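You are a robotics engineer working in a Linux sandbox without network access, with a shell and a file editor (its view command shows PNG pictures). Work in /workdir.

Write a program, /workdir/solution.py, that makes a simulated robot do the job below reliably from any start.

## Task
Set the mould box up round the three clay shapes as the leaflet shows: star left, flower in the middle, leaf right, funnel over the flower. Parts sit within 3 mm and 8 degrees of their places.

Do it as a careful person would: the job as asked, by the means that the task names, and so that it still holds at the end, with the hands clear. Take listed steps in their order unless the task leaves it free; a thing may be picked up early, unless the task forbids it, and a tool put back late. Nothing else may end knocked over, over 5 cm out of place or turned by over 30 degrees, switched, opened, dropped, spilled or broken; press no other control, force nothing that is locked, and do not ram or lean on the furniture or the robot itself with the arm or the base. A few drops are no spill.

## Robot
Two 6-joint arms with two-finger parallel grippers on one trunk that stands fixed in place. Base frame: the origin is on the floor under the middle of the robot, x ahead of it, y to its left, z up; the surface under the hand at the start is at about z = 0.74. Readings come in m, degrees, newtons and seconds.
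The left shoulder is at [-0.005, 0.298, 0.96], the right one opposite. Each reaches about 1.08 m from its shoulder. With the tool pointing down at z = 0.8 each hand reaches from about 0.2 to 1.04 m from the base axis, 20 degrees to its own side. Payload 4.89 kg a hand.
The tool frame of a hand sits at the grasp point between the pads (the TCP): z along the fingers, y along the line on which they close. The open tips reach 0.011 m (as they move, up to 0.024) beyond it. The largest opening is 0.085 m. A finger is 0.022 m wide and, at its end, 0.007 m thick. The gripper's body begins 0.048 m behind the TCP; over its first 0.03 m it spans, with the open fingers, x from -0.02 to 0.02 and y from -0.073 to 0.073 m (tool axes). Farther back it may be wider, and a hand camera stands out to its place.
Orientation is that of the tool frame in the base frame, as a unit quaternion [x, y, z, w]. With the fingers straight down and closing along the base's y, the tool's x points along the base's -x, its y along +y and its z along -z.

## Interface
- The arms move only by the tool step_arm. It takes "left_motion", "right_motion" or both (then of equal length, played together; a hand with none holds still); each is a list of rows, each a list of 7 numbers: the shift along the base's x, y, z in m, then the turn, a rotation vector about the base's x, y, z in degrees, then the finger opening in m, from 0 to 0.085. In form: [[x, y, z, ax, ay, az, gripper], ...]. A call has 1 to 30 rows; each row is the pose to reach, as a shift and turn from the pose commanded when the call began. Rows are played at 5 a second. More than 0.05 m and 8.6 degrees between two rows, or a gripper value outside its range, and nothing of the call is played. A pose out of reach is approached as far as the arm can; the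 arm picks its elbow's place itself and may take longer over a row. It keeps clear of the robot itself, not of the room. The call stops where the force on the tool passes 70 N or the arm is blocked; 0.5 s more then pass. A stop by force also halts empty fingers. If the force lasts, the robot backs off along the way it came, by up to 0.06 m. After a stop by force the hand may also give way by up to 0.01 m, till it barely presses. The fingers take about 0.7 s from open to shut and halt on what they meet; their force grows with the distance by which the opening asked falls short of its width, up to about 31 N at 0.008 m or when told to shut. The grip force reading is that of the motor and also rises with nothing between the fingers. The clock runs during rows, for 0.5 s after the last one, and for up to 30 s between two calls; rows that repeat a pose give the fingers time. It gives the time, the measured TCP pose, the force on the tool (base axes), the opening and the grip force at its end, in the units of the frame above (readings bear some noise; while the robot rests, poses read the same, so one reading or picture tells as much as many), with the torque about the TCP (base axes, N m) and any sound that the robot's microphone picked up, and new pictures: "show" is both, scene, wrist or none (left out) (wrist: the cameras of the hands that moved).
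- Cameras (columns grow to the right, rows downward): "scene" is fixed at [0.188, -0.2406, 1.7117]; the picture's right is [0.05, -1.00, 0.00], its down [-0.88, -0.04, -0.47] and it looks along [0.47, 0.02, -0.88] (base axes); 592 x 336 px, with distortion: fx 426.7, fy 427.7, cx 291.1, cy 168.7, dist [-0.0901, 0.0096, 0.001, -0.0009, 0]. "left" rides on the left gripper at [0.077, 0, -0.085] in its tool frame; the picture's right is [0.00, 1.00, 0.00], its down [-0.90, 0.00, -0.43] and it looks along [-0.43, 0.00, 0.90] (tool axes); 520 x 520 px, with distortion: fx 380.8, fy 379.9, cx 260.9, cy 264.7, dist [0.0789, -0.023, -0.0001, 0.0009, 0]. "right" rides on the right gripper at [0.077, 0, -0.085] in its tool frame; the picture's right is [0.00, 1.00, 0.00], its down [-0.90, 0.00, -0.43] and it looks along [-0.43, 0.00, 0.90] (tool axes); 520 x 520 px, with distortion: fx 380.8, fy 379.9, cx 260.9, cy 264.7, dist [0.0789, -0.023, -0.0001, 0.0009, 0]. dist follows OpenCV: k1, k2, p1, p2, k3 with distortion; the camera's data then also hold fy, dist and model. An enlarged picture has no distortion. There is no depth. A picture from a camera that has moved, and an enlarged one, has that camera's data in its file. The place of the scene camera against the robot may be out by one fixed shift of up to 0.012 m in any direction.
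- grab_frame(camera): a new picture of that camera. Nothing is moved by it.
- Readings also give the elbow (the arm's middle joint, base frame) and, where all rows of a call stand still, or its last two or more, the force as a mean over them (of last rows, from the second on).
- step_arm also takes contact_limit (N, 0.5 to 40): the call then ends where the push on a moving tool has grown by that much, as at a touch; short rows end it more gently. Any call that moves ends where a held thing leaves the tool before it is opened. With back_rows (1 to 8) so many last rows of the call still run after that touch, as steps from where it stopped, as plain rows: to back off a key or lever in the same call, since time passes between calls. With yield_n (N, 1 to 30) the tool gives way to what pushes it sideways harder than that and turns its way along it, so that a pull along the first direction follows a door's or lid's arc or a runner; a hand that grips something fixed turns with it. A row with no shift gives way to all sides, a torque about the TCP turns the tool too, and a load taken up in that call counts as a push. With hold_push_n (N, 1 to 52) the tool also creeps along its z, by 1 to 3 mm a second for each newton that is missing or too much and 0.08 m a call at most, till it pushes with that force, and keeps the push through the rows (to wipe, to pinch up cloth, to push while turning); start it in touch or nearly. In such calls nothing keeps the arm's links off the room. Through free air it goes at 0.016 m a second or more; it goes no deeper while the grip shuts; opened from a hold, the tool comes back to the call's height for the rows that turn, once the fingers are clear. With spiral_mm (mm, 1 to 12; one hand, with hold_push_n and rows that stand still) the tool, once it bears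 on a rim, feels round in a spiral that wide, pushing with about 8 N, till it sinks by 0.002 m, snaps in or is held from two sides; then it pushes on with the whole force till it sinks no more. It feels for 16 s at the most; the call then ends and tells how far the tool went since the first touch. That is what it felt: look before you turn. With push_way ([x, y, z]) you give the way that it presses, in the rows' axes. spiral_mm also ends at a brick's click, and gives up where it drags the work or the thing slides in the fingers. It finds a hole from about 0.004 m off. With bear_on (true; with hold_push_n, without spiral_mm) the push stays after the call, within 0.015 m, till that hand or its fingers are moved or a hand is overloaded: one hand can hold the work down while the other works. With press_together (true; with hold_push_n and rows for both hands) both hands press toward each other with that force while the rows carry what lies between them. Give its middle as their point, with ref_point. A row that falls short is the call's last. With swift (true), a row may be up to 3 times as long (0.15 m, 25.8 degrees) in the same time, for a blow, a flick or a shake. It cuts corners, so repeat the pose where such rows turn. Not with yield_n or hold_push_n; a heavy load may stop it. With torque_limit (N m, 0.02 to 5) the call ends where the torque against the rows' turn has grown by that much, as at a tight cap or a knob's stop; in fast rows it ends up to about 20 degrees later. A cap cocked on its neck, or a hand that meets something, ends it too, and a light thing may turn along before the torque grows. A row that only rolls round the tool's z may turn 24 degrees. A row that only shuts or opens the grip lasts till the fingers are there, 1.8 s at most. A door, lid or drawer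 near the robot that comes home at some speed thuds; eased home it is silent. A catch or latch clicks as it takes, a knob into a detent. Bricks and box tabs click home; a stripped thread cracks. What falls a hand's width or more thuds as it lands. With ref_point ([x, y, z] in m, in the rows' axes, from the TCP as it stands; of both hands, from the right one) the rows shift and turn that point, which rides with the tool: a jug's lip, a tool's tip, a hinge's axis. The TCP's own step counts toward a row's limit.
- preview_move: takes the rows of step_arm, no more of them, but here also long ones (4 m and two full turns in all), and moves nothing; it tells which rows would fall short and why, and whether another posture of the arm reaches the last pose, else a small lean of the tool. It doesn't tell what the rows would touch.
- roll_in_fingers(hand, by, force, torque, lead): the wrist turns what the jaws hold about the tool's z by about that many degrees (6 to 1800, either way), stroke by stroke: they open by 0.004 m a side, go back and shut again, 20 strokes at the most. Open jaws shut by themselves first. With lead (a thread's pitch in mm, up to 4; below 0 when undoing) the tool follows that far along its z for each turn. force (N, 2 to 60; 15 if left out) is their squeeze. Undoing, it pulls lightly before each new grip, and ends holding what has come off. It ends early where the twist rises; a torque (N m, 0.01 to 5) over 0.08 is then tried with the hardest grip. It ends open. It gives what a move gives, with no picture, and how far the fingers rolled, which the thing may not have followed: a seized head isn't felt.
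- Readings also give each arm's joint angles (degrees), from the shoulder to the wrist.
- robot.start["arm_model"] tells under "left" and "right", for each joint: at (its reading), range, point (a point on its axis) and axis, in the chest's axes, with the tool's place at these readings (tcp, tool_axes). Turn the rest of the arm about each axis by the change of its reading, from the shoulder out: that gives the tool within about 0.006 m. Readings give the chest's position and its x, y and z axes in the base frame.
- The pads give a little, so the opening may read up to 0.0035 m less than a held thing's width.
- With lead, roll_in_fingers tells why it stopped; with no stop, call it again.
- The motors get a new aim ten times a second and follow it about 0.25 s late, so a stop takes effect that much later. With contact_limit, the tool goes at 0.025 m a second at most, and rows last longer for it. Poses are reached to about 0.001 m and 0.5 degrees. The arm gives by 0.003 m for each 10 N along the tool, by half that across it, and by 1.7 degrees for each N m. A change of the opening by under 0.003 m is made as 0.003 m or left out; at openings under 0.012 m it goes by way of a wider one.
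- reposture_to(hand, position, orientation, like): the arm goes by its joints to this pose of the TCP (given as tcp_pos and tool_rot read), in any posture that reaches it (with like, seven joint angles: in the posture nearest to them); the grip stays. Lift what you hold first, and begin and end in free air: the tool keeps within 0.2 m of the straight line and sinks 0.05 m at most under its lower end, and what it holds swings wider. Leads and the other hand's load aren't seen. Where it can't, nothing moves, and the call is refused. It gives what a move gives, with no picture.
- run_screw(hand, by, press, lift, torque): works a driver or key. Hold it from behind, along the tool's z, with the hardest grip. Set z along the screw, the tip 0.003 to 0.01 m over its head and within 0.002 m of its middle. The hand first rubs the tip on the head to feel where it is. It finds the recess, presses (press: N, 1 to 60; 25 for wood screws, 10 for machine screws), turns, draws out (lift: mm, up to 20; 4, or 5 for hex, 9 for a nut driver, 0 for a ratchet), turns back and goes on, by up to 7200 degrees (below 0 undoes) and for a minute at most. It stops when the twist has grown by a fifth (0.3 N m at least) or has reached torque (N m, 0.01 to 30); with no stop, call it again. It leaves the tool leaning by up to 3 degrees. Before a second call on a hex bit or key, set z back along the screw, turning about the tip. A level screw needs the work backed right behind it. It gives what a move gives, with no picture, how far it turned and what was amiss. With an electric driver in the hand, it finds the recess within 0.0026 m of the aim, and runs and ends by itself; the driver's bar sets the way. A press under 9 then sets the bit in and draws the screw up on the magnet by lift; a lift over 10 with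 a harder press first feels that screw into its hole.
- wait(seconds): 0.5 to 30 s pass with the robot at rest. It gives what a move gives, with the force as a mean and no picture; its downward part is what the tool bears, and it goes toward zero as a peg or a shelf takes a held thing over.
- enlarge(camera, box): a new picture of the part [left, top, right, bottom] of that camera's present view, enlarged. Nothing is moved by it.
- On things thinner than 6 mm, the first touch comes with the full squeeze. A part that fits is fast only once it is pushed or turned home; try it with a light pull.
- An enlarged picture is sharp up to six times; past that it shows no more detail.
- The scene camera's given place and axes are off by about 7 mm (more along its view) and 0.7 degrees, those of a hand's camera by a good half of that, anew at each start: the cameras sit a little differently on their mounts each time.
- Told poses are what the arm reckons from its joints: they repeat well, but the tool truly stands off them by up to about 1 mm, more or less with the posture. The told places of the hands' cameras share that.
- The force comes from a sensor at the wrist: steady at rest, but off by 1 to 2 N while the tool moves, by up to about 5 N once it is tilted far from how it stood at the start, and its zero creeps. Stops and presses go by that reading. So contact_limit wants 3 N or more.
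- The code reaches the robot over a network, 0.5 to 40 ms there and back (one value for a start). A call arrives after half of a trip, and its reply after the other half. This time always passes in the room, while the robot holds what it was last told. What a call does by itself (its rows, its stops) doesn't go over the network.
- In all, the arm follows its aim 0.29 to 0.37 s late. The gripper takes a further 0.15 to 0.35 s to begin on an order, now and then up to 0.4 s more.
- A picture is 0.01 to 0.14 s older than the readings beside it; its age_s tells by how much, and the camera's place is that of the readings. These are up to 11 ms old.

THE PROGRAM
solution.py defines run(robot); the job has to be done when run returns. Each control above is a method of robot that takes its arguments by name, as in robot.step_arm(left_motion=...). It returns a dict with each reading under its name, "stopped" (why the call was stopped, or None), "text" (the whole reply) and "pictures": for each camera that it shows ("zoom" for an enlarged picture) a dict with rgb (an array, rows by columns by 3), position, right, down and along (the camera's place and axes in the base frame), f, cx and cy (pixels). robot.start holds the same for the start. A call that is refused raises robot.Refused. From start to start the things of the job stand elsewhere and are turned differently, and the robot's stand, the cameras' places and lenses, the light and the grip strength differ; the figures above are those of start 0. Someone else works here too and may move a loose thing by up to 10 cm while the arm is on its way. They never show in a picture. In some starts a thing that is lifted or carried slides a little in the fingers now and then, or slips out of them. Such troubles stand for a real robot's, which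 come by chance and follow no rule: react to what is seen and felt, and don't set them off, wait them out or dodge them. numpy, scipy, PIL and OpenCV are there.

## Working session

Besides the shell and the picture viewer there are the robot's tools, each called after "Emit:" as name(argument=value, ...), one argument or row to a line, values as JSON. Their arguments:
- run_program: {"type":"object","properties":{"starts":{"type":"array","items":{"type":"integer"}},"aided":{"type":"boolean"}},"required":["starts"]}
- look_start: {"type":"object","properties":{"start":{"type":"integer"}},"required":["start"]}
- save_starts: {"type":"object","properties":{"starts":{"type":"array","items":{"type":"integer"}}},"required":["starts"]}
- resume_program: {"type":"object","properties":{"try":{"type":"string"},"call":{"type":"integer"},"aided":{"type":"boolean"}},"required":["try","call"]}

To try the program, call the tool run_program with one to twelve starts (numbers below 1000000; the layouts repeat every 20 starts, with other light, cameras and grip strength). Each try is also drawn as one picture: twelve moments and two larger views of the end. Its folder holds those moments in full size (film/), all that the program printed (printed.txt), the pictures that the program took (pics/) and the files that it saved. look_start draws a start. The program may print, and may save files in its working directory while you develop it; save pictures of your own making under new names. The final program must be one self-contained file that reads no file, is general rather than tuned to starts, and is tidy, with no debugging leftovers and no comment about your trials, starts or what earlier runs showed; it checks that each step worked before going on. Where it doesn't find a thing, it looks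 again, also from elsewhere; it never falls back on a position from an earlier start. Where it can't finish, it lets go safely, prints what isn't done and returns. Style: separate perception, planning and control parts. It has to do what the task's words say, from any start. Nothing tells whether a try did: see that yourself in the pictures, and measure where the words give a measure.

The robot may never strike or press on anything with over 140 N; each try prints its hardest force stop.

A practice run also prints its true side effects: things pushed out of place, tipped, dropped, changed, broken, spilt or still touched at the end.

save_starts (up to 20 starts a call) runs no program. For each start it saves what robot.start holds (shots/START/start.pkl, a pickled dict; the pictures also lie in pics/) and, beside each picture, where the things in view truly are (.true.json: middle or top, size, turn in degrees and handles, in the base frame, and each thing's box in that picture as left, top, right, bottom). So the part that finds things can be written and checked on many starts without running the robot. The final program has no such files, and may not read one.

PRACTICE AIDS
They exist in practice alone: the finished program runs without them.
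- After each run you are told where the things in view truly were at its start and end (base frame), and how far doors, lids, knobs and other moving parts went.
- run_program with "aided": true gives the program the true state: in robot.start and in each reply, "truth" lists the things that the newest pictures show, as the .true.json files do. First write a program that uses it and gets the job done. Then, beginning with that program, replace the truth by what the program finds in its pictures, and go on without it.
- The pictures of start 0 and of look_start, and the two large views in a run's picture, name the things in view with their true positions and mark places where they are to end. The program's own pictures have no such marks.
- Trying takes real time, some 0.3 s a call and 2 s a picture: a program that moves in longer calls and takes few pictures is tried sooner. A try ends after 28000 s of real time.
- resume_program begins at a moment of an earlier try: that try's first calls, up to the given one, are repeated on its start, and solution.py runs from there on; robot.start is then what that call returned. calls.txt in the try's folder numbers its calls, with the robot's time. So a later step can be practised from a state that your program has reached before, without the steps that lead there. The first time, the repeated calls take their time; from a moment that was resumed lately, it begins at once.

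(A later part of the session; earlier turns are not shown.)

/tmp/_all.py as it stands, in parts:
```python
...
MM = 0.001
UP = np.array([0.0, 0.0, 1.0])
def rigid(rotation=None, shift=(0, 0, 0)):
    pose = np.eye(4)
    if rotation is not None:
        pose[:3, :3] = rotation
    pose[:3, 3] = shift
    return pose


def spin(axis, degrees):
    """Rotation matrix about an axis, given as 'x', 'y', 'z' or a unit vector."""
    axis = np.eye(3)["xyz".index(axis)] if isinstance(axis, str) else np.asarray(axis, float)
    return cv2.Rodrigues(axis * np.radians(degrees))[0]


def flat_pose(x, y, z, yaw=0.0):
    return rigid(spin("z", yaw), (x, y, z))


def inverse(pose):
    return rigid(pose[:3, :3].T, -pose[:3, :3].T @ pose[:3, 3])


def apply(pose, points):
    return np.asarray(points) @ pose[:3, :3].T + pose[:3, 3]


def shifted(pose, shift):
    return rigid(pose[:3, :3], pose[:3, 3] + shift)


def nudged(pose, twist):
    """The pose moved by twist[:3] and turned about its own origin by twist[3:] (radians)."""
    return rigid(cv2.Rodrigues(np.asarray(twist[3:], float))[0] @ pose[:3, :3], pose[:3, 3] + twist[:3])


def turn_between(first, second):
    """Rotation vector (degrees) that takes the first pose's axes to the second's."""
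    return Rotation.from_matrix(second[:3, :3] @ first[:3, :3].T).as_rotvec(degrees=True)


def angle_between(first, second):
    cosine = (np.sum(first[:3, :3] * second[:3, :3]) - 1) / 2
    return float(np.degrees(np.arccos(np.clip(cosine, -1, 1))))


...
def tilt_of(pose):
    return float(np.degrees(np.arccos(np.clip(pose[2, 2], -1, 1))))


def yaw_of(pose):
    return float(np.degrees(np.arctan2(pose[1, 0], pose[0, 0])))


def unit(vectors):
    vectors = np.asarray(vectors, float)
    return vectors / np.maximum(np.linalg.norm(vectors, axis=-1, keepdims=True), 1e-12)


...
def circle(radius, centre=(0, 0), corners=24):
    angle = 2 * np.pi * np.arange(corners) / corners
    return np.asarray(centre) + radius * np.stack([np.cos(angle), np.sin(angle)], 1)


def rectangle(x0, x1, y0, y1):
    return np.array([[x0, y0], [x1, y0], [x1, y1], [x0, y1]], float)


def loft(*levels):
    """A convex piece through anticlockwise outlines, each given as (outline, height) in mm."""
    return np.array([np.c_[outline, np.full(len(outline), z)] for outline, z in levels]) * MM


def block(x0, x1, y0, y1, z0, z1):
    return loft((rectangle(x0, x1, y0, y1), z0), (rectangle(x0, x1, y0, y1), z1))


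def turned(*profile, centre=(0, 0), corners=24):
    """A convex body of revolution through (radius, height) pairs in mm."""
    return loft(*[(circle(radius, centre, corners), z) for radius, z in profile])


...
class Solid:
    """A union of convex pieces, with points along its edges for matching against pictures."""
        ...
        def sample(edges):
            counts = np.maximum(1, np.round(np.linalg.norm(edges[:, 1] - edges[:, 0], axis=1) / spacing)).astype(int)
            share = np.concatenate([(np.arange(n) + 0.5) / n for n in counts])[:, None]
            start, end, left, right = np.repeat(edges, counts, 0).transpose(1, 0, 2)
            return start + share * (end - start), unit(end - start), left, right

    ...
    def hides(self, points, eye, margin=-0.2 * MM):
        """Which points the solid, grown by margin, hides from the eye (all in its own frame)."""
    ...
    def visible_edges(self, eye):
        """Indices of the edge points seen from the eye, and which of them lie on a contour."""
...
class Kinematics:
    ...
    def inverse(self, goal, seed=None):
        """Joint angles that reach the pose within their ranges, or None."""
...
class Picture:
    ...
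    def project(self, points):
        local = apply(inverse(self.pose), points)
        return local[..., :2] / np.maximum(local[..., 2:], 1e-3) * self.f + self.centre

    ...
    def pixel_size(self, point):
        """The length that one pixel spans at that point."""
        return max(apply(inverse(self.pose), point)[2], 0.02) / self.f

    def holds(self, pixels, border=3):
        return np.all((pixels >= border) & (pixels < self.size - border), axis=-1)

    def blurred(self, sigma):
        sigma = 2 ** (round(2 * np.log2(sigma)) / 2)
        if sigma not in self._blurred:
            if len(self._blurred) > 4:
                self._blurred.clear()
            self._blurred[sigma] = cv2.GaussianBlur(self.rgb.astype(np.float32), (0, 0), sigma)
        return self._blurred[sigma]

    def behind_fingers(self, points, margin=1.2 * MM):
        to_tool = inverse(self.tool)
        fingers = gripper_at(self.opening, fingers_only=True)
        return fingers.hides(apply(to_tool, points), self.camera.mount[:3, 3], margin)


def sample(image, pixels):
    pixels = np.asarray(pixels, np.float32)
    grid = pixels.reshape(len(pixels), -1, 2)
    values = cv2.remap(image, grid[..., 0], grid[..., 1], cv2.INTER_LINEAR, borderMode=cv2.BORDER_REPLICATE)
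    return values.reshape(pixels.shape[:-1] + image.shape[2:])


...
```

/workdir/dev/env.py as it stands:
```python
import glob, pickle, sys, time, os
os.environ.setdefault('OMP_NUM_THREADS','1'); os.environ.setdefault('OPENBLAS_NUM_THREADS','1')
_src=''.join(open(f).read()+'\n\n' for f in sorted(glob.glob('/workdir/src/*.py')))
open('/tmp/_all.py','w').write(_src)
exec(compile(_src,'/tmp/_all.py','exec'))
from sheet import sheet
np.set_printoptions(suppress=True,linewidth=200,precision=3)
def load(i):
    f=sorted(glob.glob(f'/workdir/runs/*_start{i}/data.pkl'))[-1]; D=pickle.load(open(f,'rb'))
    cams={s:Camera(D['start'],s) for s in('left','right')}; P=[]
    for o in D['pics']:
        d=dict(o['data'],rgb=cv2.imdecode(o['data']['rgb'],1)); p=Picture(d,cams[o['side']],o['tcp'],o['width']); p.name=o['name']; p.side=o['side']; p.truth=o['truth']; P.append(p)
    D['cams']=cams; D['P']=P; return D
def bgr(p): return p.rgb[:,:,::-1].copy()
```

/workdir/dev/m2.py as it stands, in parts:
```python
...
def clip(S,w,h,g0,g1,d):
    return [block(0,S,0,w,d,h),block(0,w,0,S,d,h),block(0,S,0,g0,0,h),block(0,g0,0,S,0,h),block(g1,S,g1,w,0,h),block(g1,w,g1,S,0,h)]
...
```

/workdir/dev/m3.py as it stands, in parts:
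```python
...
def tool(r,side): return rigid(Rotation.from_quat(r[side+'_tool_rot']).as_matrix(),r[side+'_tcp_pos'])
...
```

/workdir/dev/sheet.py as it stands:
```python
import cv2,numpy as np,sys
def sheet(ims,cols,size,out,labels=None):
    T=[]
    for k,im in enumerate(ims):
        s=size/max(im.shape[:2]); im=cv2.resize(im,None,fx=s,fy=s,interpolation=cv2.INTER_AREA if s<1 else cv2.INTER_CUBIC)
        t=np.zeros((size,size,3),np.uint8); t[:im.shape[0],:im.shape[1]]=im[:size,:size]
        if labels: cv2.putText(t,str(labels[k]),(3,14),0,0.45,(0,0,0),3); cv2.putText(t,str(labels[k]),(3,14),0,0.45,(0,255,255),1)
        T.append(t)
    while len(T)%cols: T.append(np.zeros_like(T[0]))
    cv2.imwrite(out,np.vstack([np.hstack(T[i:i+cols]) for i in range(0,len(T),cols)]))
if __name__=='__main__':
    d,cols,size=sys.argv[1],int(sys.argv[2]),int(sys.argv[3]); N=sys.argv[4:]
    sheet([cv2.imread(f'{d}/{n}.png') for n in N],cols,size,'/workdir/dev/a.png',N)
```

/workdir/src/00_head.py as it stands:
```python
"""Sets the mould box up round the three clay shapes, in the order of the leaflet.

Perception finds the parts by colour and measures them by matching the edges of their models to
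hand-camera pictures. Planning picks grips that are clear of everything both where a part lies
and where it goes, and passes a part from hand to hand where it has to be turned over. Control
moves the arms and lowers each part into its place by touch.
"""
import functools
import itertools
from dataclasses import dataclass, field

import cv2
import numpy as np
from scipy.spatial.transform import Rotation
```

View /workdir/dev/a.png

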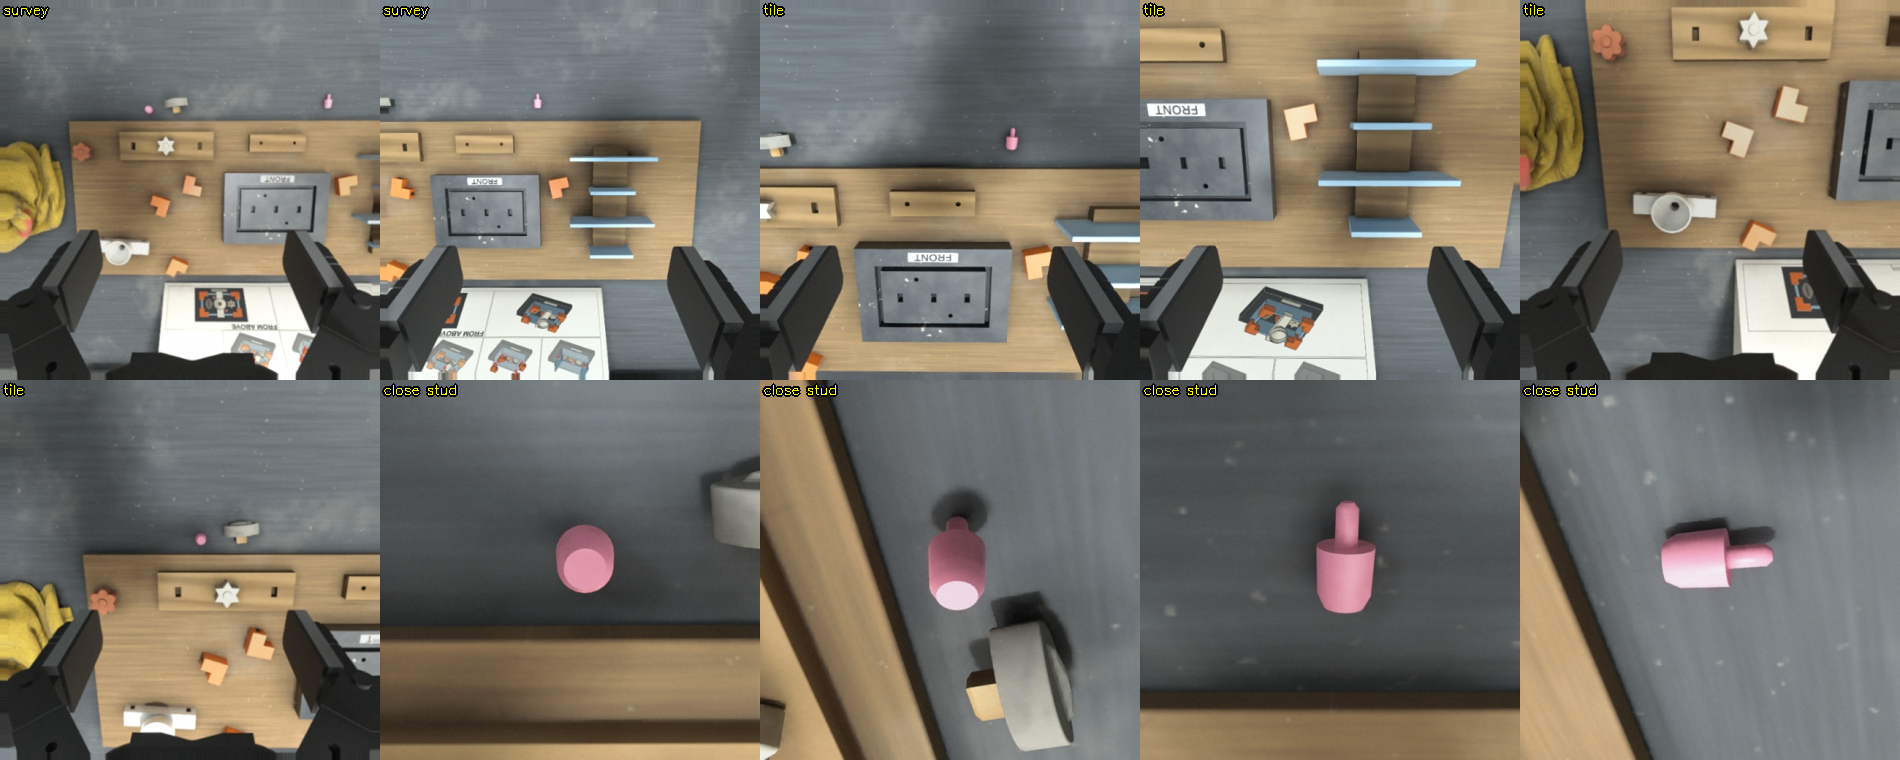

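```bash
cd /workdir; cat > src/02_kit.py <<'E'
# =============================================================================================
# Models of the kit. Sizes are in mm. The base's frame lies in the middle of its top, with x
# from the FRONT label to the back and y to the left; every part's z is up once it is in place.
# =============================================================================================

HALF_TURNS = (0, 180)
SOCKET_Y = {"star": 42, "flower": 0, "leaf": -42}
HOLES = ((-26, -21), (26, 21))
WALL_X, WALL_Y, GROOVE_DEPTH, WALL_HEIGHT = 40.5, 68, 12, 52
BASE_HEIGHT, BOARD_HEIGHT = 22 * MM, 12 * MM


@dataclass(eq=False)
class Kind:
    """A sort of part: its shape, the ways to grip it, and where it goes on the base."""
    name: str
    solid: Solid
    turns: tuple                # turns about z (degrees) that leave it the same
    jaw_axes: list              # directions in which the jaws can close on it
    places: list                # poses in the base's frame
    entry: float                # how far it sinks from meeting its seat to sitting in it
    look_alikes: tuple = ()     # turns about z that change nothing but the way its peg lies


def level_axes(*degrees):
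    return [spin("z", angle)[:, 0] for angle in degrees]


def place(x, y, z=0.0, yaw=0.0):
    return flat_pose(x * MM, y * MM, z * MM, yaw)


PEG = loft((rectangle(-5, 5, -2, 2), -10), (rectangle(-6, 6, -3, 3), -8.5), (rectangle(-6, 6, -3, 3), 0))


def clay_shape(name, outlines, ornament, jaws, look_alikes):
    pieces = [loft((outline, 0), (outline, 11)) for outline in outlines] + [ornament, PEG]
    return Kind(name, Solid(pieces, 1.2 * MM), HALF_TURNS, level_axes(*jaws), [place(0, SOCKET_Y[name])],
                10 * MM, look_alikes)


def make_star():
    ray = np.array([[0, 0], [9.05, -5.22], [17.3, 0], [9.05, 5.22]])
    rays = [ray @ spin("z", 60 * k)[:2, :2].T for k in range(6)]
    return clay_shape("star", rays, turned((6, 10.5), (5.6, 13)), (90, 30, 150, 0), (60, 120))


def make_flower():
    petals = [circle(5.8, 10.7 * spin("z", 30 + 60 * k)[:2, 0], 18) for k in range(6)]
    return clay_shape("flower", petals + [circle(10, corners=6)], turned((5.5, 10.5), (5.3, 13)),
                      (0, 60, 120, 90), (60, 120))


def make_leaf():
    along = np.linspace(-21, 21, 15)[:-1]
    arc = np.c_[along, 11.4 - np.sqrt(23.9 ** 2 - along ** 2)]
    rib = circle(1, corners=12)
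    return clay_shape("leaf", [np.vstack([arc, -arc])], loft((rib * [13, 2.2], 10.5), (rib * [9, 1], 13)), (90, 0), ())


def make_stud():
    pieces = [turned((6.4, 0), (6.4, 10.5), (4.7, 14)), turned((1.5, -10), (2.5, -8.5), (2.5, 0), corners=16)]
    return Kind("stud", Solid(pieces, 0.8 * MM), tuple(range(0, 360, 15)), level_axes(90),
                [place(*hole) for hole in HOLES], 10 * MM)


def make_wall(name, length, places, entry):
    half = length / 2
    sheet = loft((rectangle(-half + 1, half - 1, -2, 2), 0), (rectangle(-half, half, -3, 3), 2),
                 (rectangle(-half, half, -3, 3), WALL_HEIGHT))
    return Kind(name, Solid([sheet], 2 * MM), HALF_TURNS, level_axes(90, 0) + [UP], places, entry)


def make_clip():
    out, slot, end = 8.7, 3.7, 24.3
    pieces = [block(-out, end, -out, out, 12, 18), block(-out, out, -out, end, 12, 18),
              block(-out, end, -out, -slot, 0, 18), block(-out, -slot, -out, end, 0, 18),
              block(slot, end, slot, out, 0, 18), block(slot, out, slot, end, 0, 18)]
    z = WALL_HEIGHT - GROOVE_DEPTH - 12
    corners = ((-1, -1, 0), (1, 1, 180), (1, -1, 90), (-1, 1, 270))
    return Kind("clip", Solid(pieces), (0,), level_axes(0, 90) + [UP],
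                [place(x * WALL_X, y * WALL_Y, z, yaw) for x, y, yaw in corners], 12 * MM)


def make_bridge():
    pieces = [block(-51, 51, -12, 12, 8, 14), block(-37, 37, -12, 12, 0, 14), block(44, 51, -12, 12, 0, 14),
              block(-51, -44, -12, 12, 0, 14), turned((9.4, 14), (23, 32), (23, 42), corners=36)]
    return Kind("bridge", Solid(pieces, 2 * MM, drawn=[(circle(21.3, corners=36), 42)]), HALF_TURNS,
                level_axes(90, 0, 45, 135, 60, 120), [place(0, 0, WALL_HEIGHT - GROOVE_DEPTH - 8)], 8 * MM)


def make_base():
    x, y = WALL_X + 3.35, WALL_Y + 3.35
    pieces = [block(-67, 67, -95, 95, -22, -GROOVE_DEPTH), block(6.65 - x, x - 6.65, 6.65 - y, y - 6.65, -22, 0),
              block(x, 67, -95, 95, -22, 0), block(-67, -x, -95, 95, -22, 0),
              block(-67, 67, y, 95, -22, 0), block(-67, 67, -95, -y, -22, 0)]
    drawn = [rectangle(-6.4, 6.4, at - 3.4, at + 3.4) for at in SOCKET_Y.values()]
    drawn += [circle(2.8, hole, 12) for hole in HOLES] + [LABEL]
    return Solid(pieces, 2.5 * MM, drawn=[(outline, 0) for outline in drawn])


LABEL = rectangle(-62.2, -50, -30.2, 30.2)
BASE = make_base()
STUD, STAR, FLOWER, LEAF, CLIP, BRIDGE = make_stud(), make_star(), make_flower(), make_leaf(), make_clip(), make_bridge()
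LONG_WALL = make_wall("long wall", 142, [place(x, 0, -GROOVE_DEPTH, 90) for x in (WALL_X, -WALL_X)], GROOVE_DEPTH * MM)
SHORT_WALL = make_wall("short wall", 74, [place(0, y, -GROOVE_DEPTH) for y in (WALL_Y, -WALL_Y)], WALL_HEIGHT * MM)
SHAPES, WALLS = (STAR, FLOWER, LEAF), (LONG_WALL, SHORT_WALL)
LEAFLET_STEPS = ((STUD,), SHAPES, (LONG_WALL,), (SHORT_WALL,), (CLIP,), (BRIDGE,))
KINDS = [kind for step in LEAFLET_STEPS for kind in step]
E
cat > src/05_fitting.py <<'E'
# =============================================================================================
# Perception: fitting the edges of a solid to pictures
# =============================================================================================

FREE = np.r_[[20 * MM] * 3, np.radians([30, 30, 30])]
LEVEL = np.r_[20 * MM, 20 * MM, 0.2 * MM, np.radians([0.03, 0.03, 20])]
COARSE_TO_FINE = np.array([4, 2.5, 1.5, 1, 0.7]) * MM
CLEAR_CONTRAST = 0.07


@dataclass
class Fit:
    pose: np.ndarray
    support: float      # the share of the edges in view that the pictures bear out
    seen: int           # how many edge points are in view


class Edges:
    """The edge points of a solid that a picture should show, and the contrasts found near them."""

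    def __init__(self, solid, pose, picture, hiders, reach):
        camera = picture.pose
        eye = camera[:3, 3]
        index, contour = solid.visible_edges(apply(inverse(pose), eye))
        points = apply(pose, solid.points[index])
        tangents = solid.tangents[index] @ pose[:3, :3].T
        keep = picture.holds(picture.project(points)) & ~picture.behind_fingers(points)
        keep &= np.abs(np.sum(tangents * unit(points - eye), 1)) < 0.97
        for other, other_pose in hiders:
            back = inverse(other_pose)
            keep[keep] = ~other.hides(apply(back, points[keep]), apply(back, eye), -0.3 * MM) if keep.any() else []
        self.index, self.points, self.weight = index[keep], points[keep], np.where(contour, 1.0, 0.5)[keep]
        self.pixel = picture.pixel_size(apply(pose, solid.centre))
        self.pixels = picture.project(self.points)
        along = unit(picture.project(self.points + 0.1 * MM * tangents[keep]) - self.pixels)
        normals = np.c_[-along[:, 1], along[:, 0]]
        local = apply(inverse(camera), self.points)
        slope = np.c_[normals, -np.sum(normals * local[:, :2], 1) / local[:, 2]]
        self.gradient = slope @ camera[:3, :3].T * (picture.f * self.pixel / local[:, 2:])
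        self.offsets = self.strengths = np.zeros((0, 3))
        if len(self.points):
            self._find_contrasts(picture, along, normals, max(reach / self.pixel, 2.5))

    def _find_contrasts(self, picture, along, normals, reach):
        """Keeps the three best steps in colour along each point's normal."""
        sigma = max(0.8, reach / 9, 0.07 * MM / self.pixel)
        stride = sigma * 0.7
        steps = np.arange(-np.ceil(reach / stride) - 2, np.ceil(reach / stride) + 3) * stride
        line = self.pixels[:, None] + normals[:, None] * steps[:, None]
        image = picture.blurred(sigma)
        profile = sum(sample(image, line + k * 2 * sigma * along[:, None]) for k in (-1, 0, 1)) / 3
        change = np.linalg.norm(profile[:, 2:] - profile[:, :-2], axis=2)
        before, middle, after = change[:, :-2], change[:, 1:-1], change[:, 2:]
        contrast = middle / (profile[:, 2:-2].mean(2) + 40)
        peaks = np.where((middle >= before) & (middle > after), contrast, 0)
        best = np.argsort(-peaks, axis=1)[:, :3]
        fine = 0.5 * (before - after) / np.minimum(before - 2 * middle + after, -1e-6)
        self.offsets = np.take_along_axis(steps[2:-2] + stride * np.clip(fine, -1, 1), best, 1) * self.pixel
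        self.strengths = np.clip(np.take_along_axis(peaks, best, 1) / CLEAR_CONTRAST - 0.25, 0, 1)

    def jacobian(self, pivot):
        return np.c_[self.gradient, np.cross(self.points - pivot, self.gradient)]

    def match(self, moved, spread):
        """The offset of the likeliest contrast for each point and its weight in a fit."""
        spread = max(spread, 0.8 * self.pixel)
        weights = self.strengths / (1 + ((self.offsets - moved[:, None]) / spread) ** 2) ** 2
        best = weights.argmax(1)[:, None]
        noise = max(0.15 * MM, 0.4 * self.pixel) * np.sqrt(max(1.0, len(moved) / 40))
        return (np.take_along_axis(self.offsets, best, 1)[:, 0],
                np.take_along_axis(weights, best, 1)[:, 0] * self.weight / noise ** 2)

    def borne_out(self):
        tolerance = max(0.45 * MM, 0.9 * self.pixel)
        return np.max(self.strengths * np.exp(-(self.offsets / tolerance) ** 4), 1, initial=0)


def solve_step(edges, jacobians, stiffness, pull, reach):
    """Robust least squares over the edges, with a prior of that stiffness that pulls the step."""
    step = np.zeros(len(pull))
    for spread in reach * np.array([0.9, 0.6, 0.4, 0.3]):
        matrix, vector = stiffness.copy(), stiffness @ pull
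        for found, jacobian in zip(edges, jacobians):
            if len(jacobian):
                offsets, weights = found.match(jacobian @ step, spread)
                matrix += jacobian.T @ (jacobian * weights[:, None])
                vector += jacobian.T @ (weights * offsets)
        step = np.linalg.solve(matrix, vector)
    return step


def judge(solid, pose, pictures, hiders=()):
    edges = [Edges(solid, pose, picture, hiders, 1 * MM) for picture in pictures]
    weights = np.concatenate([found.weight for found in edges])
    borne_out = np.concatenate([found.borne_out() for found in edges])
    return Fit(pose, float(weights @ borne_out / max(weights.sum(), 10)), len(weights))


def fit_pose(solid, pose, pictures, slack=FREE, hiders=(), reaches=COARSE_TO_FINE, expected=None, axes=None):
    """Moves a solid from a nearby pose onto the edges that the pictures show.

    slack is the doubt about the expected pose, along and about the given axes; hiders are
    (solid, pose) pairs that may be in front of it."""
    expected = pose if expected is None else expected
    frame = np.kron(np.eye(2), np.eye(3) if axes is None else axes)
    stiffness = frame @ np.diag(1 / slack ** 2) @ frame.T
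    for reach in reaches:
        edges = [Edges(solid, pose, picture, hiders, reach) for picture in pictures]
        pull = np.r_[expected[:3, 3] - pose[:3, 3], np.radians(turn_between(pose, expected))]
        jacobians = [found.jacobian(pose[:3, 3]) for found in edges]
        pose = nudged(pose, solve_step(edges, jacobians, stiffness, pull, reach))
    return judge(solid, pose, pictures, hiders)


def calibrate(camera, base, pictures):
    """Finds the camera's true mount and the base's pose from pictures of it from several sides."""
    slack = np.r_[[10 * MM] * 3, np.radians([0.02, 0.02, 5]), [4 * MM] * 3, np.radians([0.4] * 3)]
    for reach in np.array([9, 7, 5, 4, 3, 2, 1.5, 1, 1, 1]) * MM:
        edges = [Edges(BASE, base, picture, (), reach) for picture in pictures]
        jacobians = [np.c_[found.jacobian(base[:3, 3]),
                           -found.jacobian(picture.pose[:3, 3]) @ np.kron(np.eye(2), picture.tool[:3, :3])]
                     for found, picture in zip(edges, pictures)]
        pull = np.r_[np.zeros(6), (camera.told_mount - camera.mount)[:3, 3],
                     np.radians(turn_between(camera.mount, camera.told_mount))]
        step = solve_step(edges, jacobians, np.diag(1 / slack ** 2), pull, reach)
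        base, camera.mount = nudged(base, step[:6]), nudged(camera.mount, step[6:])
    return judge(BASE, base, pictures)
E
cat > src/06_search.py <<'E'
# =============================================================================================
# Perception: finding the pose of a part that may lie any way up
# =============================================================================================

TEMPLATE_RADIUS, TEMPLATE_SHIFT, EDGE_BINS = 18, 13, 8
TEMPLATE_SIZE = 2 * (TEMPLATE_RADIUS + 2) + 1


def viewing_span(kind):
    return 0.16 + 1.7 * kind.solid.radius


def facing(direction):
    """Axes whose z lies along the direction."""
    z = unit(direction)
    x = unit(np.cross(np.eye(3)[np.argmin(np.abs(z))], z))
    return np.stack([x, np.cross(z, x), z], 1)


def edge_bins(directions):
    return np.round(np.arctan2(directions[..., 1], directions[..., 0]) / np.pi * EDGE_BINS).astype(int) % EDGE_BINS


class Templates:
    """A part's visible edges from all round, as a sparse matrix to correlate with an EdgeField."""

    def __init__(self, kind, count=330, rolls=32):
        solid, span = kind.solid, viewing_span(kind)
        z = 1 - 2 * (np.arange(count) + 0.5) / count
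        angle = np.arange(count) * np.pi * (3 - np.sqrt(5))
        directions = np.c_[np.sqrt(1 - z * z)[:, None] * np.c_[np.cos(angle), np.sin(angle)], z]
        self.directions = np.vstack([directions, UP, -UP])
        self.visible = []
        for direction in self.directions:
            index, contour = solid.visible_edges(solid.centre + span * direction)
            foreshortening = np.linalg.norm(np.cross(solid.tangents[index], direction), axis=1)
            length = np.cumsum(np.where(contour, 1.0, 0.5) * foreshortening)
            self.visible.append(index[np.searchsorted(length, (np.arange(70) + 0.5) / 70 * length[-1])])
        sector = max(2 * np.pi / len(kind.turns), 0.5)
        distinct = np.flatnonzero(np.r_[angle % (2 * np.pi) <= sector, True, True])
        turns = np.array([spin("z", roll) for roll in np.arange(rolls) * 360 / rolls])
        rotations, cells = [], []
        for k in distinct:
            rotation = turns @ facing(-self.directions[k]).T
            points = (solid.points[self.visible[k]] - solid.centre) @ rotation.transpose(0, 2, 1)
            flat = points[..., :2] * span / (span + points[..., 2:]) * TEMPLATE_RADIUS / solid.radius
            column, row = np.moveaxis(np.round(flat).astype(int) + TEMPLATE_SIZE // 2, -1, 0)
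            bins = edge_bins(solid.tangents[self.visible[k]] @ rotation.transpose(0, 2, 1))
            rotations.append(rotation)
            cells.append((bins * TEMPLATE_SIZE + row) * TEMPLATE_SIZE + column)
        self.rotations, cells = np.concatenate(rotations), np.concatenate(cells)
        self.matrix = csr_matrix((np.full(cells.size, 1 / cells.shape[1], np.float32), cells.ravel(),
                                  np.arange(0, cells.size + 1, cells.shape[1])),
                                 shape=(len(cells), EDGE_BINS * TEMPLATE_SIZE ** 2))


templates_of = functools.lru_cache(maxsize=None)(Templates)


class EdgeField:
    """How near each pixel round a spot lies to an edge of each direction, looking straight at it."""

    def __init__(self, picture, spot, radius):
        self.eye = picture.pose[:3, 3]
        self.axes, self.span = facing(spot - self.eye), np.linalg.norm(spot - self.eye)
        self.f = TEMPLATE_RADIUS * self.span / radius
        self.half = TEMPLATE_SIZE // 2 + TEMPLATE_SHIFT
        steps = np.arange(-2 * self.half, 2 * self.half + 1) / (2 * self.f)
        rays = np.stack(np.broadcast_arrays(steps[None, :], steps[:, None], 1.0), -1) @ self.axes.T
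        points = self.eye + rays * self.span
        pixels = picture.project(points)
        patch = sample(picture.blurred(max(0.6, 0.3 * picture.f / self.f)), pixels)
        right, down = (cv2.Sobel(patch, cv2.CV_32F, *order) / 4 for order in ((1, 0), (0, 1)))
        changes = np.array([np.linalg.norm(down * np.cos(a) - right * np.sin(a), axis=2)
                            for a in np.arange(EDGE_BINS) * np.pi / EDGE_BINS])
        strongest = changes.max(0) + 1e-6
        ridge = (strongest / cv2.dilate(strongest, np.ones((5, 5)))) ** 2
        strength = np.clip(strongest / (patch.mean(2) + 40) / (2 * CLEAR_CONTRAST) - 0.2, 0, 1) * ridge
        strength *= picture.holds(pixels)
        self.maps = np.array([cv2.GaussianBlur(cv2.dilate(layer, np.ones((4, 4))), (0, 0), 1.6)[::2, ::2]
                              for layer in (strength * (changes / strongest) ** 5).astype(np.float32)])

    def best_matches(self, templates, count):
        """Rotations and lines of sight of the templates that match best."""
        windows = np.lib.stride_tricks.sliding_window_view(self.maps, (TEMPLATE_SIZE,) * 2, (1, 2))
        scores = templates.matrix @ windows.transpose(0, 3, 4, 1, 2).reshape(templates.matrix.shape[1], -1)
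        for k in np.argsort(-scores.max(1))[:count]:
            row, column = np.array(np.unravel_index(scores[k].argmax(), windows.shape[1:3])) - TEMPLATE_SHIFT
            yield self.axes @ templates.rotations[k], self.axes @ [column / self.f, row / self.f, 1]

    def score(self, kind, rotation, centres):
        """How well the part, turned like that, matches with its middle at each of the centres."""
        solid, templates = kind.solid, templates_of(kind)
        index = templates.visible[np.argmax(templates.directions @ (rotation.T @ (self.eye - centres.mean(0))))]
        points = (centres[:, None] + (solid.points[index] - solid.centre) @ rotation.T - self.eye) @ self.axes
        cells = np.round(points[..., :2] / points[..., 2:] * self.f).astype(int) + self.half
        column, row = np.moveaxis(np.clip(cells, 0, 2 * self.half), -1, 0)
        return self.maps[edge_bins(solid.tangents[index] @ rotation.T @ self.axes), row, column].mean(1)


def pose_gap(kind, first, second, turns=None):
    """Shift and angle between two poses of a part, counting its symmetry."""
    shift = np.linalg.norm(apply(first, kind.solid.centre) - apply(second, kind.solid.centre))
    if len(kind.turns) > 2:
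        return shift, tilt_of(inverse(first) @ second)
    return shift, min(angle_between(first, second @ flat_pose(0, 0, 0, turn)) for turn in turns or kind.turns)


def search_pose(kind, spot, pictures, hiders=(), tries=14):
    """The best fit of the part, in any attitude, near the spot."""
    solid = kind.solid
    fields = [EdgeField(picture, spot, solid.radius) for picture in pictures]
    guesses = []
    for own in fields:
        depths = own.span + np.linspace(-1, 1, 25) * max(0.8 * solid.radius, 18 * MM)
        for rotation, ray in own.best_matches(templates_of(kind), 150):
            centres = own.eye + depths[:, None] * ray
            scores = sum(field.score(kind, rotation, centres) for field in fields)
            scores -= 0.02 * np.abs(np.linspace(-1, 1, len(depths)))
            guesses.append((scores.max(), rigid(rotation, centres[scores.argmax()] - rotation @ solid.centre)))
    all_turns = [turn + extra for turn in kind.turns for extra in (0,) + kind.look_alikes]
    tried, fits = [], []
    for _, pose in sorted(guesses, key=lambda guess: -guess[0]):
        gaps = (pose_gap(kind, pose, other, all_turns) for other in tried)
        if not any(shift < 0.2 * solid.radius and angle < 17 for shift, angle in gaps):
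            tried.append(pose)
            reaches = np.r_[0.16, 0.11, 0.07] * solid.radius + 0.5 * MM
            fits.append(fit_pose(solid, pose, pictures, hiders=hiders, reaches=np.r_[reaches, 1.2 * MM]))
            if len(tried) == tries:
                break
    best = sorted(fits, key=lambda fit: -fit.support)[:3]
    variants = [fit.pose for fit in best] + [best[0].pose @ flat_pose(0, 0, 0, turn) for turn in kind.look_alikes]
    return max((fit_pose(solid, pose, pictures, hiders=hiders, reaches=COARSE_TO_FINE[1:]) for pose in variants),
               key=lambda fit: fit.support)
E
sed -i 's/^from scipy.spatial.transform import Rotation/from scipy.sparse import csr_matrix\nfrom scipy.spatial.transform import Rotation/' src/00_head.py
cat >> dev/env.py <<'E'
STARTS=[0,1,2,3,4,6,9,10,11,12,13,15,16,19]
def calib(D,verbose=False):
    B=flat_pose(*D['B']); out={}
    for s,c in D['cams'].items():
        f=calibrate(c,shifted(B,[.003,-.002,.002]),[p for p in D['P'] if p.name=='calib' and p.side==s]); out[s]=f
        if verbose: print(s,((f.pose[:3,3]-D['B'])*1e3).round(2),round(yaw_of(f.pose),2),round(f.support,2),((c.mount-c.told_mount)[:3,3]*1e3).round(1),turn_between(c.told_mount,c.mount).round(2),end=' | ')
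    if verbose: print()
    return out
def overlay(p,items,hiders=(),scale=1):
    im=bgr(p)
    for solid,pose in items:
        e=Edges(solid,pose,p,hiders,MM)
        for u,b in zip(e.pixels,e.borne_out()): cv2.circle(im,tuple(np.round(u*16).astype(int).tolist()),int(20*scale),(0,255,0) if b>.5 else (0,0,255),-1,cv2.LINE_AA,4)
    return im
KN={k.name:k for k in KINDS}
def groups(D):
    P=[p for p in D['P'] if p.name.startswith('close') and 'wall' not in p.name]; out=[]
    for p in P:
        n=p.name.split()[-1]; ts=[t for t in p.truth if n in t['name']]
        if not ts:
            if out and out[-1][0]==n: out[-1][2].append(p)
            continue
        t=min(ts,key=lambda t:np.linalg.norm(p.project(np.array(t['centre']))-260))
        if out and out[-1][0]==n and out[-1][1]['centre']==t['centre']: out[-1][2].append(p)
        else: out.append((n,t,[p]))
    return out
E
cat > dev/t1.py <<'E'
from env import *
rng=np.random.default_rng(0); res={}
for i in STARTS:
    D=load(i); print(i,end=' '); calib(D,True); bad=[]
    for n,t,P in groups(D):
        k=KN[n]; t0=time.time(); spot=np.array(t['centre'])+rng.uniform(-1,1,3)*.005
        f=search_pose(k,spot,P[:2]); c=apply(f.pose,k.solid.centre); e=(c-t['centre'])*1e3
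        res[i,n,tuple(t['centre'])]=f.pose
        ok=np.linalg.norm(e)<2 and abs(tilt_of(f.pose)-t['tilt'])<4
        bad.append(f"{n}:{f.support:.2f}"+('' if ok else f" BAD{e.round(1)} {tilt_of(f.pose):.0f}/{t['tilt']}")+f" {time.time()-t0:.1f}s")
    print('   ',' '.join(bad),flush=True)
pickle.dump(res,open('poses.pkl','wb'))
E
cd dev; time python3 t1.py
```

```text
0 left [ 0.64  0.46 -0.8 ] 0.29 0.91 [-0.5 -0.9 -2.8] [-0.03  0.17 -0.39] | right [ 0.26 -0.05 -0.58] -0.49 0.96 [-1.2  3.3 -0.1] [0.09 0.24 0.58] | 
    flower:0.77 1.0s star:0.83 1.0s stud:0.90 0.5s leaf:0.76 0.7s bridge:0.81 1.0s clip:0.95 1.1s
1 left [0.49 0.5  0.69] -0.06 0.92 [-4.5  1.6  3.3] [-0.08 -0.29 -0.27] | right [-0.32  0.63  0.76] 0.18 0.96 [ 5.3 -0.8 -4.3] [-0.13 -0.2  -0.16] | 
    flower:0.79 BAD[-0.   0.6  2.4] 1/0 0.7s star:0.82 0.7s leaf:0.86 0.5s stud:0.92 0.4s bridge:0.88 0.9s clip:0.94 0.9s
2 left [0.8  0.07 0.31] 0.46 0.9 [4.1 0.2 0.8] [ 0.36  0.34 -0.45] | right [0.45 0.13 0.19] -0.05 0.96 [-1.8 -0.8  7.2] [ 0.52  0.23 -0.1 ] | 
    flower:0.85 0.8s stud:0.92 0.4s star:0.73 BAD[1.  0.7 1.8] 35/37 0.7s leaf:0.79 0.6s bridge:0.83 0.8s clip:0.87 0.9s
3 left [ 0.34  0.16 -0.53] 0.01 0.9 [-0.   1.4 -6.5] [-0.14 -0.02  0.07] | right [ 0.35 -0.36 -0.09] -0.18 0.96 [-0.5 -1.8 -2.2] [-0.33 -0.55 -0.08] | 
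    flower:0.85 0.7s star:0.74 0.6s leaf:0.73 0.5s stud:0.94 0.4s bridge:0.84 0.8s clip:0.89 0.9s
4 left [0.42 0.28 0.14] -0.22 0.92 [ 4.6 -0.8 -2.2] [-0.09 -0.2   0.26] | right [ 0.07  0.2  -0.17] -0.23 0.94 [ 0.1  3.3 -2.6] [-0.05  0.09  0.05] | 
    flower:0.79 0.8s star:0.81 0.7s leaf:0.55 0.5s stud:0.80 0.3s bridge:0.82 0.7s clip:0.86 0.7s
6 left [-0.52  0.44  0.06] -0.09 0.92 [ 4.7  1.2 -6.2] [-0.33  0.05 -0.27] | right [-0.04  0.21 -0.19] -0.17 0.94 [ 5.  -2.  -4.2] [-0.03 -0.1  -0.27] | 
    flower:0.85 0.8s star:0.80 0.6s stud:0.92 0.3s leaf:0.91 0.5s bridge:0.87 0.7s clip:0.91 0.9s
9 left [ 0.09 -0.1   0.39] -0.1 0.9 [ 0.7 -3.4  1.9] [-0.38  0.19 -0.07] | right [0.17 0.14 0.24] 0.12 0.94 [ 3.2  3.3 -9.3] [ 0.19 -0.29 -0.31] | 
    flower:0.79 BAD[ 0.1 -0.1  2.1] 0/0 0.8s star:0.80 BAD[0.2 0.1 2. ] 0/0 0.7s leaf:0.71 BAD[-0.4  0.3  2. ] 31/32 0.6s stud:0.91 0.4s bridge:0.81 0.8s clip:0.85 0.8s
10 left [-0.73 -0.18 -0.62] -0.23 0.92 [-0.9 -0.7 -0.7] [ 0.46 -0.25  0.37] | right [-0.86 -0.05 -1.49] -0.13 0.95 [ 2.7 -1.7 -4.2] [-0.2  -0.1   0.21] | 
    flower:0.90 0.7s star:0.79 0.6s stud:0.93 0.4s leaf:0.76 0.5s bridge:0.82 0.7s clip:0.88 0.7s
11 left [0.47 0.02 0.02] 0.28 0.93 [ 4.6 -3.1 -4.5] [-0.26 -0.26  0.45] | right [ 0.2  -1.28  1.27] 0.32 0.91 [-0.5  0.7 -1.6] [ 0.16  0.22 -0.51] | 
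    flower:0.74 BAD[-0.2 -1.4  2.9] 0/0 0.7s star:0.74 0.6s leaf:0.61 0.5s stud:0.88 0.3s bridge:0.72 0.7s clip:0.81 BAD[-0.1 -1.9  1.4] 3/0 0.8s
12 left [0.33 0.19 0.8 ] 0.08 0.94 [-0.9  1.7  5.2] [0.21 0.07 0.06] | right [ 1.13 -0.41  0.4 ] 0.34 0.94 [ 0.7  0.8 -6.7] [-0.29 -0.49  0.03] | 
    star:0.85 BAD[ 1.  -0.6  1.8] 0/0 0.6s leaf:0.63 BAD[1.  0.6 1.7] 55/58 0.5s stud:0.91 0.3s bridge:0.79 0.7s flower:0.80 BAD[ 0.8 -0.6  1.9] 0/0 0.7s clip:0.86 0.7s
13 left [ 0.28  0.52 -0.09] -0.02 0.94 [ 1.2  1.9 -2.5] [-0.05 -0.01 -0.3 ] | right [1.26 0.85 0.38] 0.06 0.88 [ 0.9 -0.6 -0.2] [ 0.3   0.21 -0.11] | 
    flower:0.50 0.7s star:0.66 BAD[1.5 0.7 2.6] 2/0 0.7s stud:0.78 0.4s leaf:0.77 0.5s bridge:0.62 0.7s clip:0.63 0.8s
15 left [ 0.07 -0.2   0.45] 0.04 0.93 [-1.3  1.5  4.5] [ 0.04 -0.05 -0.24] | right [ 0.61 -0.19  2.37] 0.12 0.9 [ 0.1 -3.  -6.3] [-0.1   0.12 -0.17] | 
    flower:0.61 BAD[ 0.7 -0.8  4. ] 1/0 0.7s star:0.60 BAD[ 1.3 -0.7  4.3] 1/0 0.6s leaf:0.51 BAD[0.2 0.1 3.4] 84/90 0.5s stud:0.82 BAD[ 0.9 -0.5  1.8] 1/0 0.3s bridge:0.63 BAD[ 0.9 -1.   1.8] 0/0 0.8s clip:0.65 BAD[ 1.7 -1.7  2.2] 1/0 0.8s
16 left [-0.54 -0.58 -0.01] -0.05 0.91 [-1.1  4.7  5.4] [ 0.6  -0.02  0.25] | right [ 0.37  1.38 -0.18] -0.32 0.95 [  0.4   0.8 -11.9] [0.47 0.16 0.61] | 
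    flower:0.74 0.7s stud:0.93 0.4s star:0.84 BAD[0.5 1.5 1.5] 0/0 0.6s leaf:0.60 0.5s stud:0.96 0.4s bridge:0.78 0.7s clip:0.90 0.8s
19 left [0.37 0.44 0.31] 0.42 0.95 [-2.7  3.   2.4] [ 0.02 -0.1  -0.56] | right [ 0.18 -0.58  0.8 ] -0.01 0.96 [-1.  -0.4  1.6] [-0.09  0.39 -0.08] | 
    flower:0.77 BAD[-0.6  0.4  2.1] 39/40 0.8s star:0.80 BAD[ 0.2 -0.4  2.6] 1/0 0.8s stud:0.84 0.4s leaf:0.83 BAD[ 0.2 -0.9  2.1] 5/5 0.6s bridge:0.84 0.8s clip:0.90 0.8s
real	1m6.190s
user	1m3.008s
sys	0m1.128s
```

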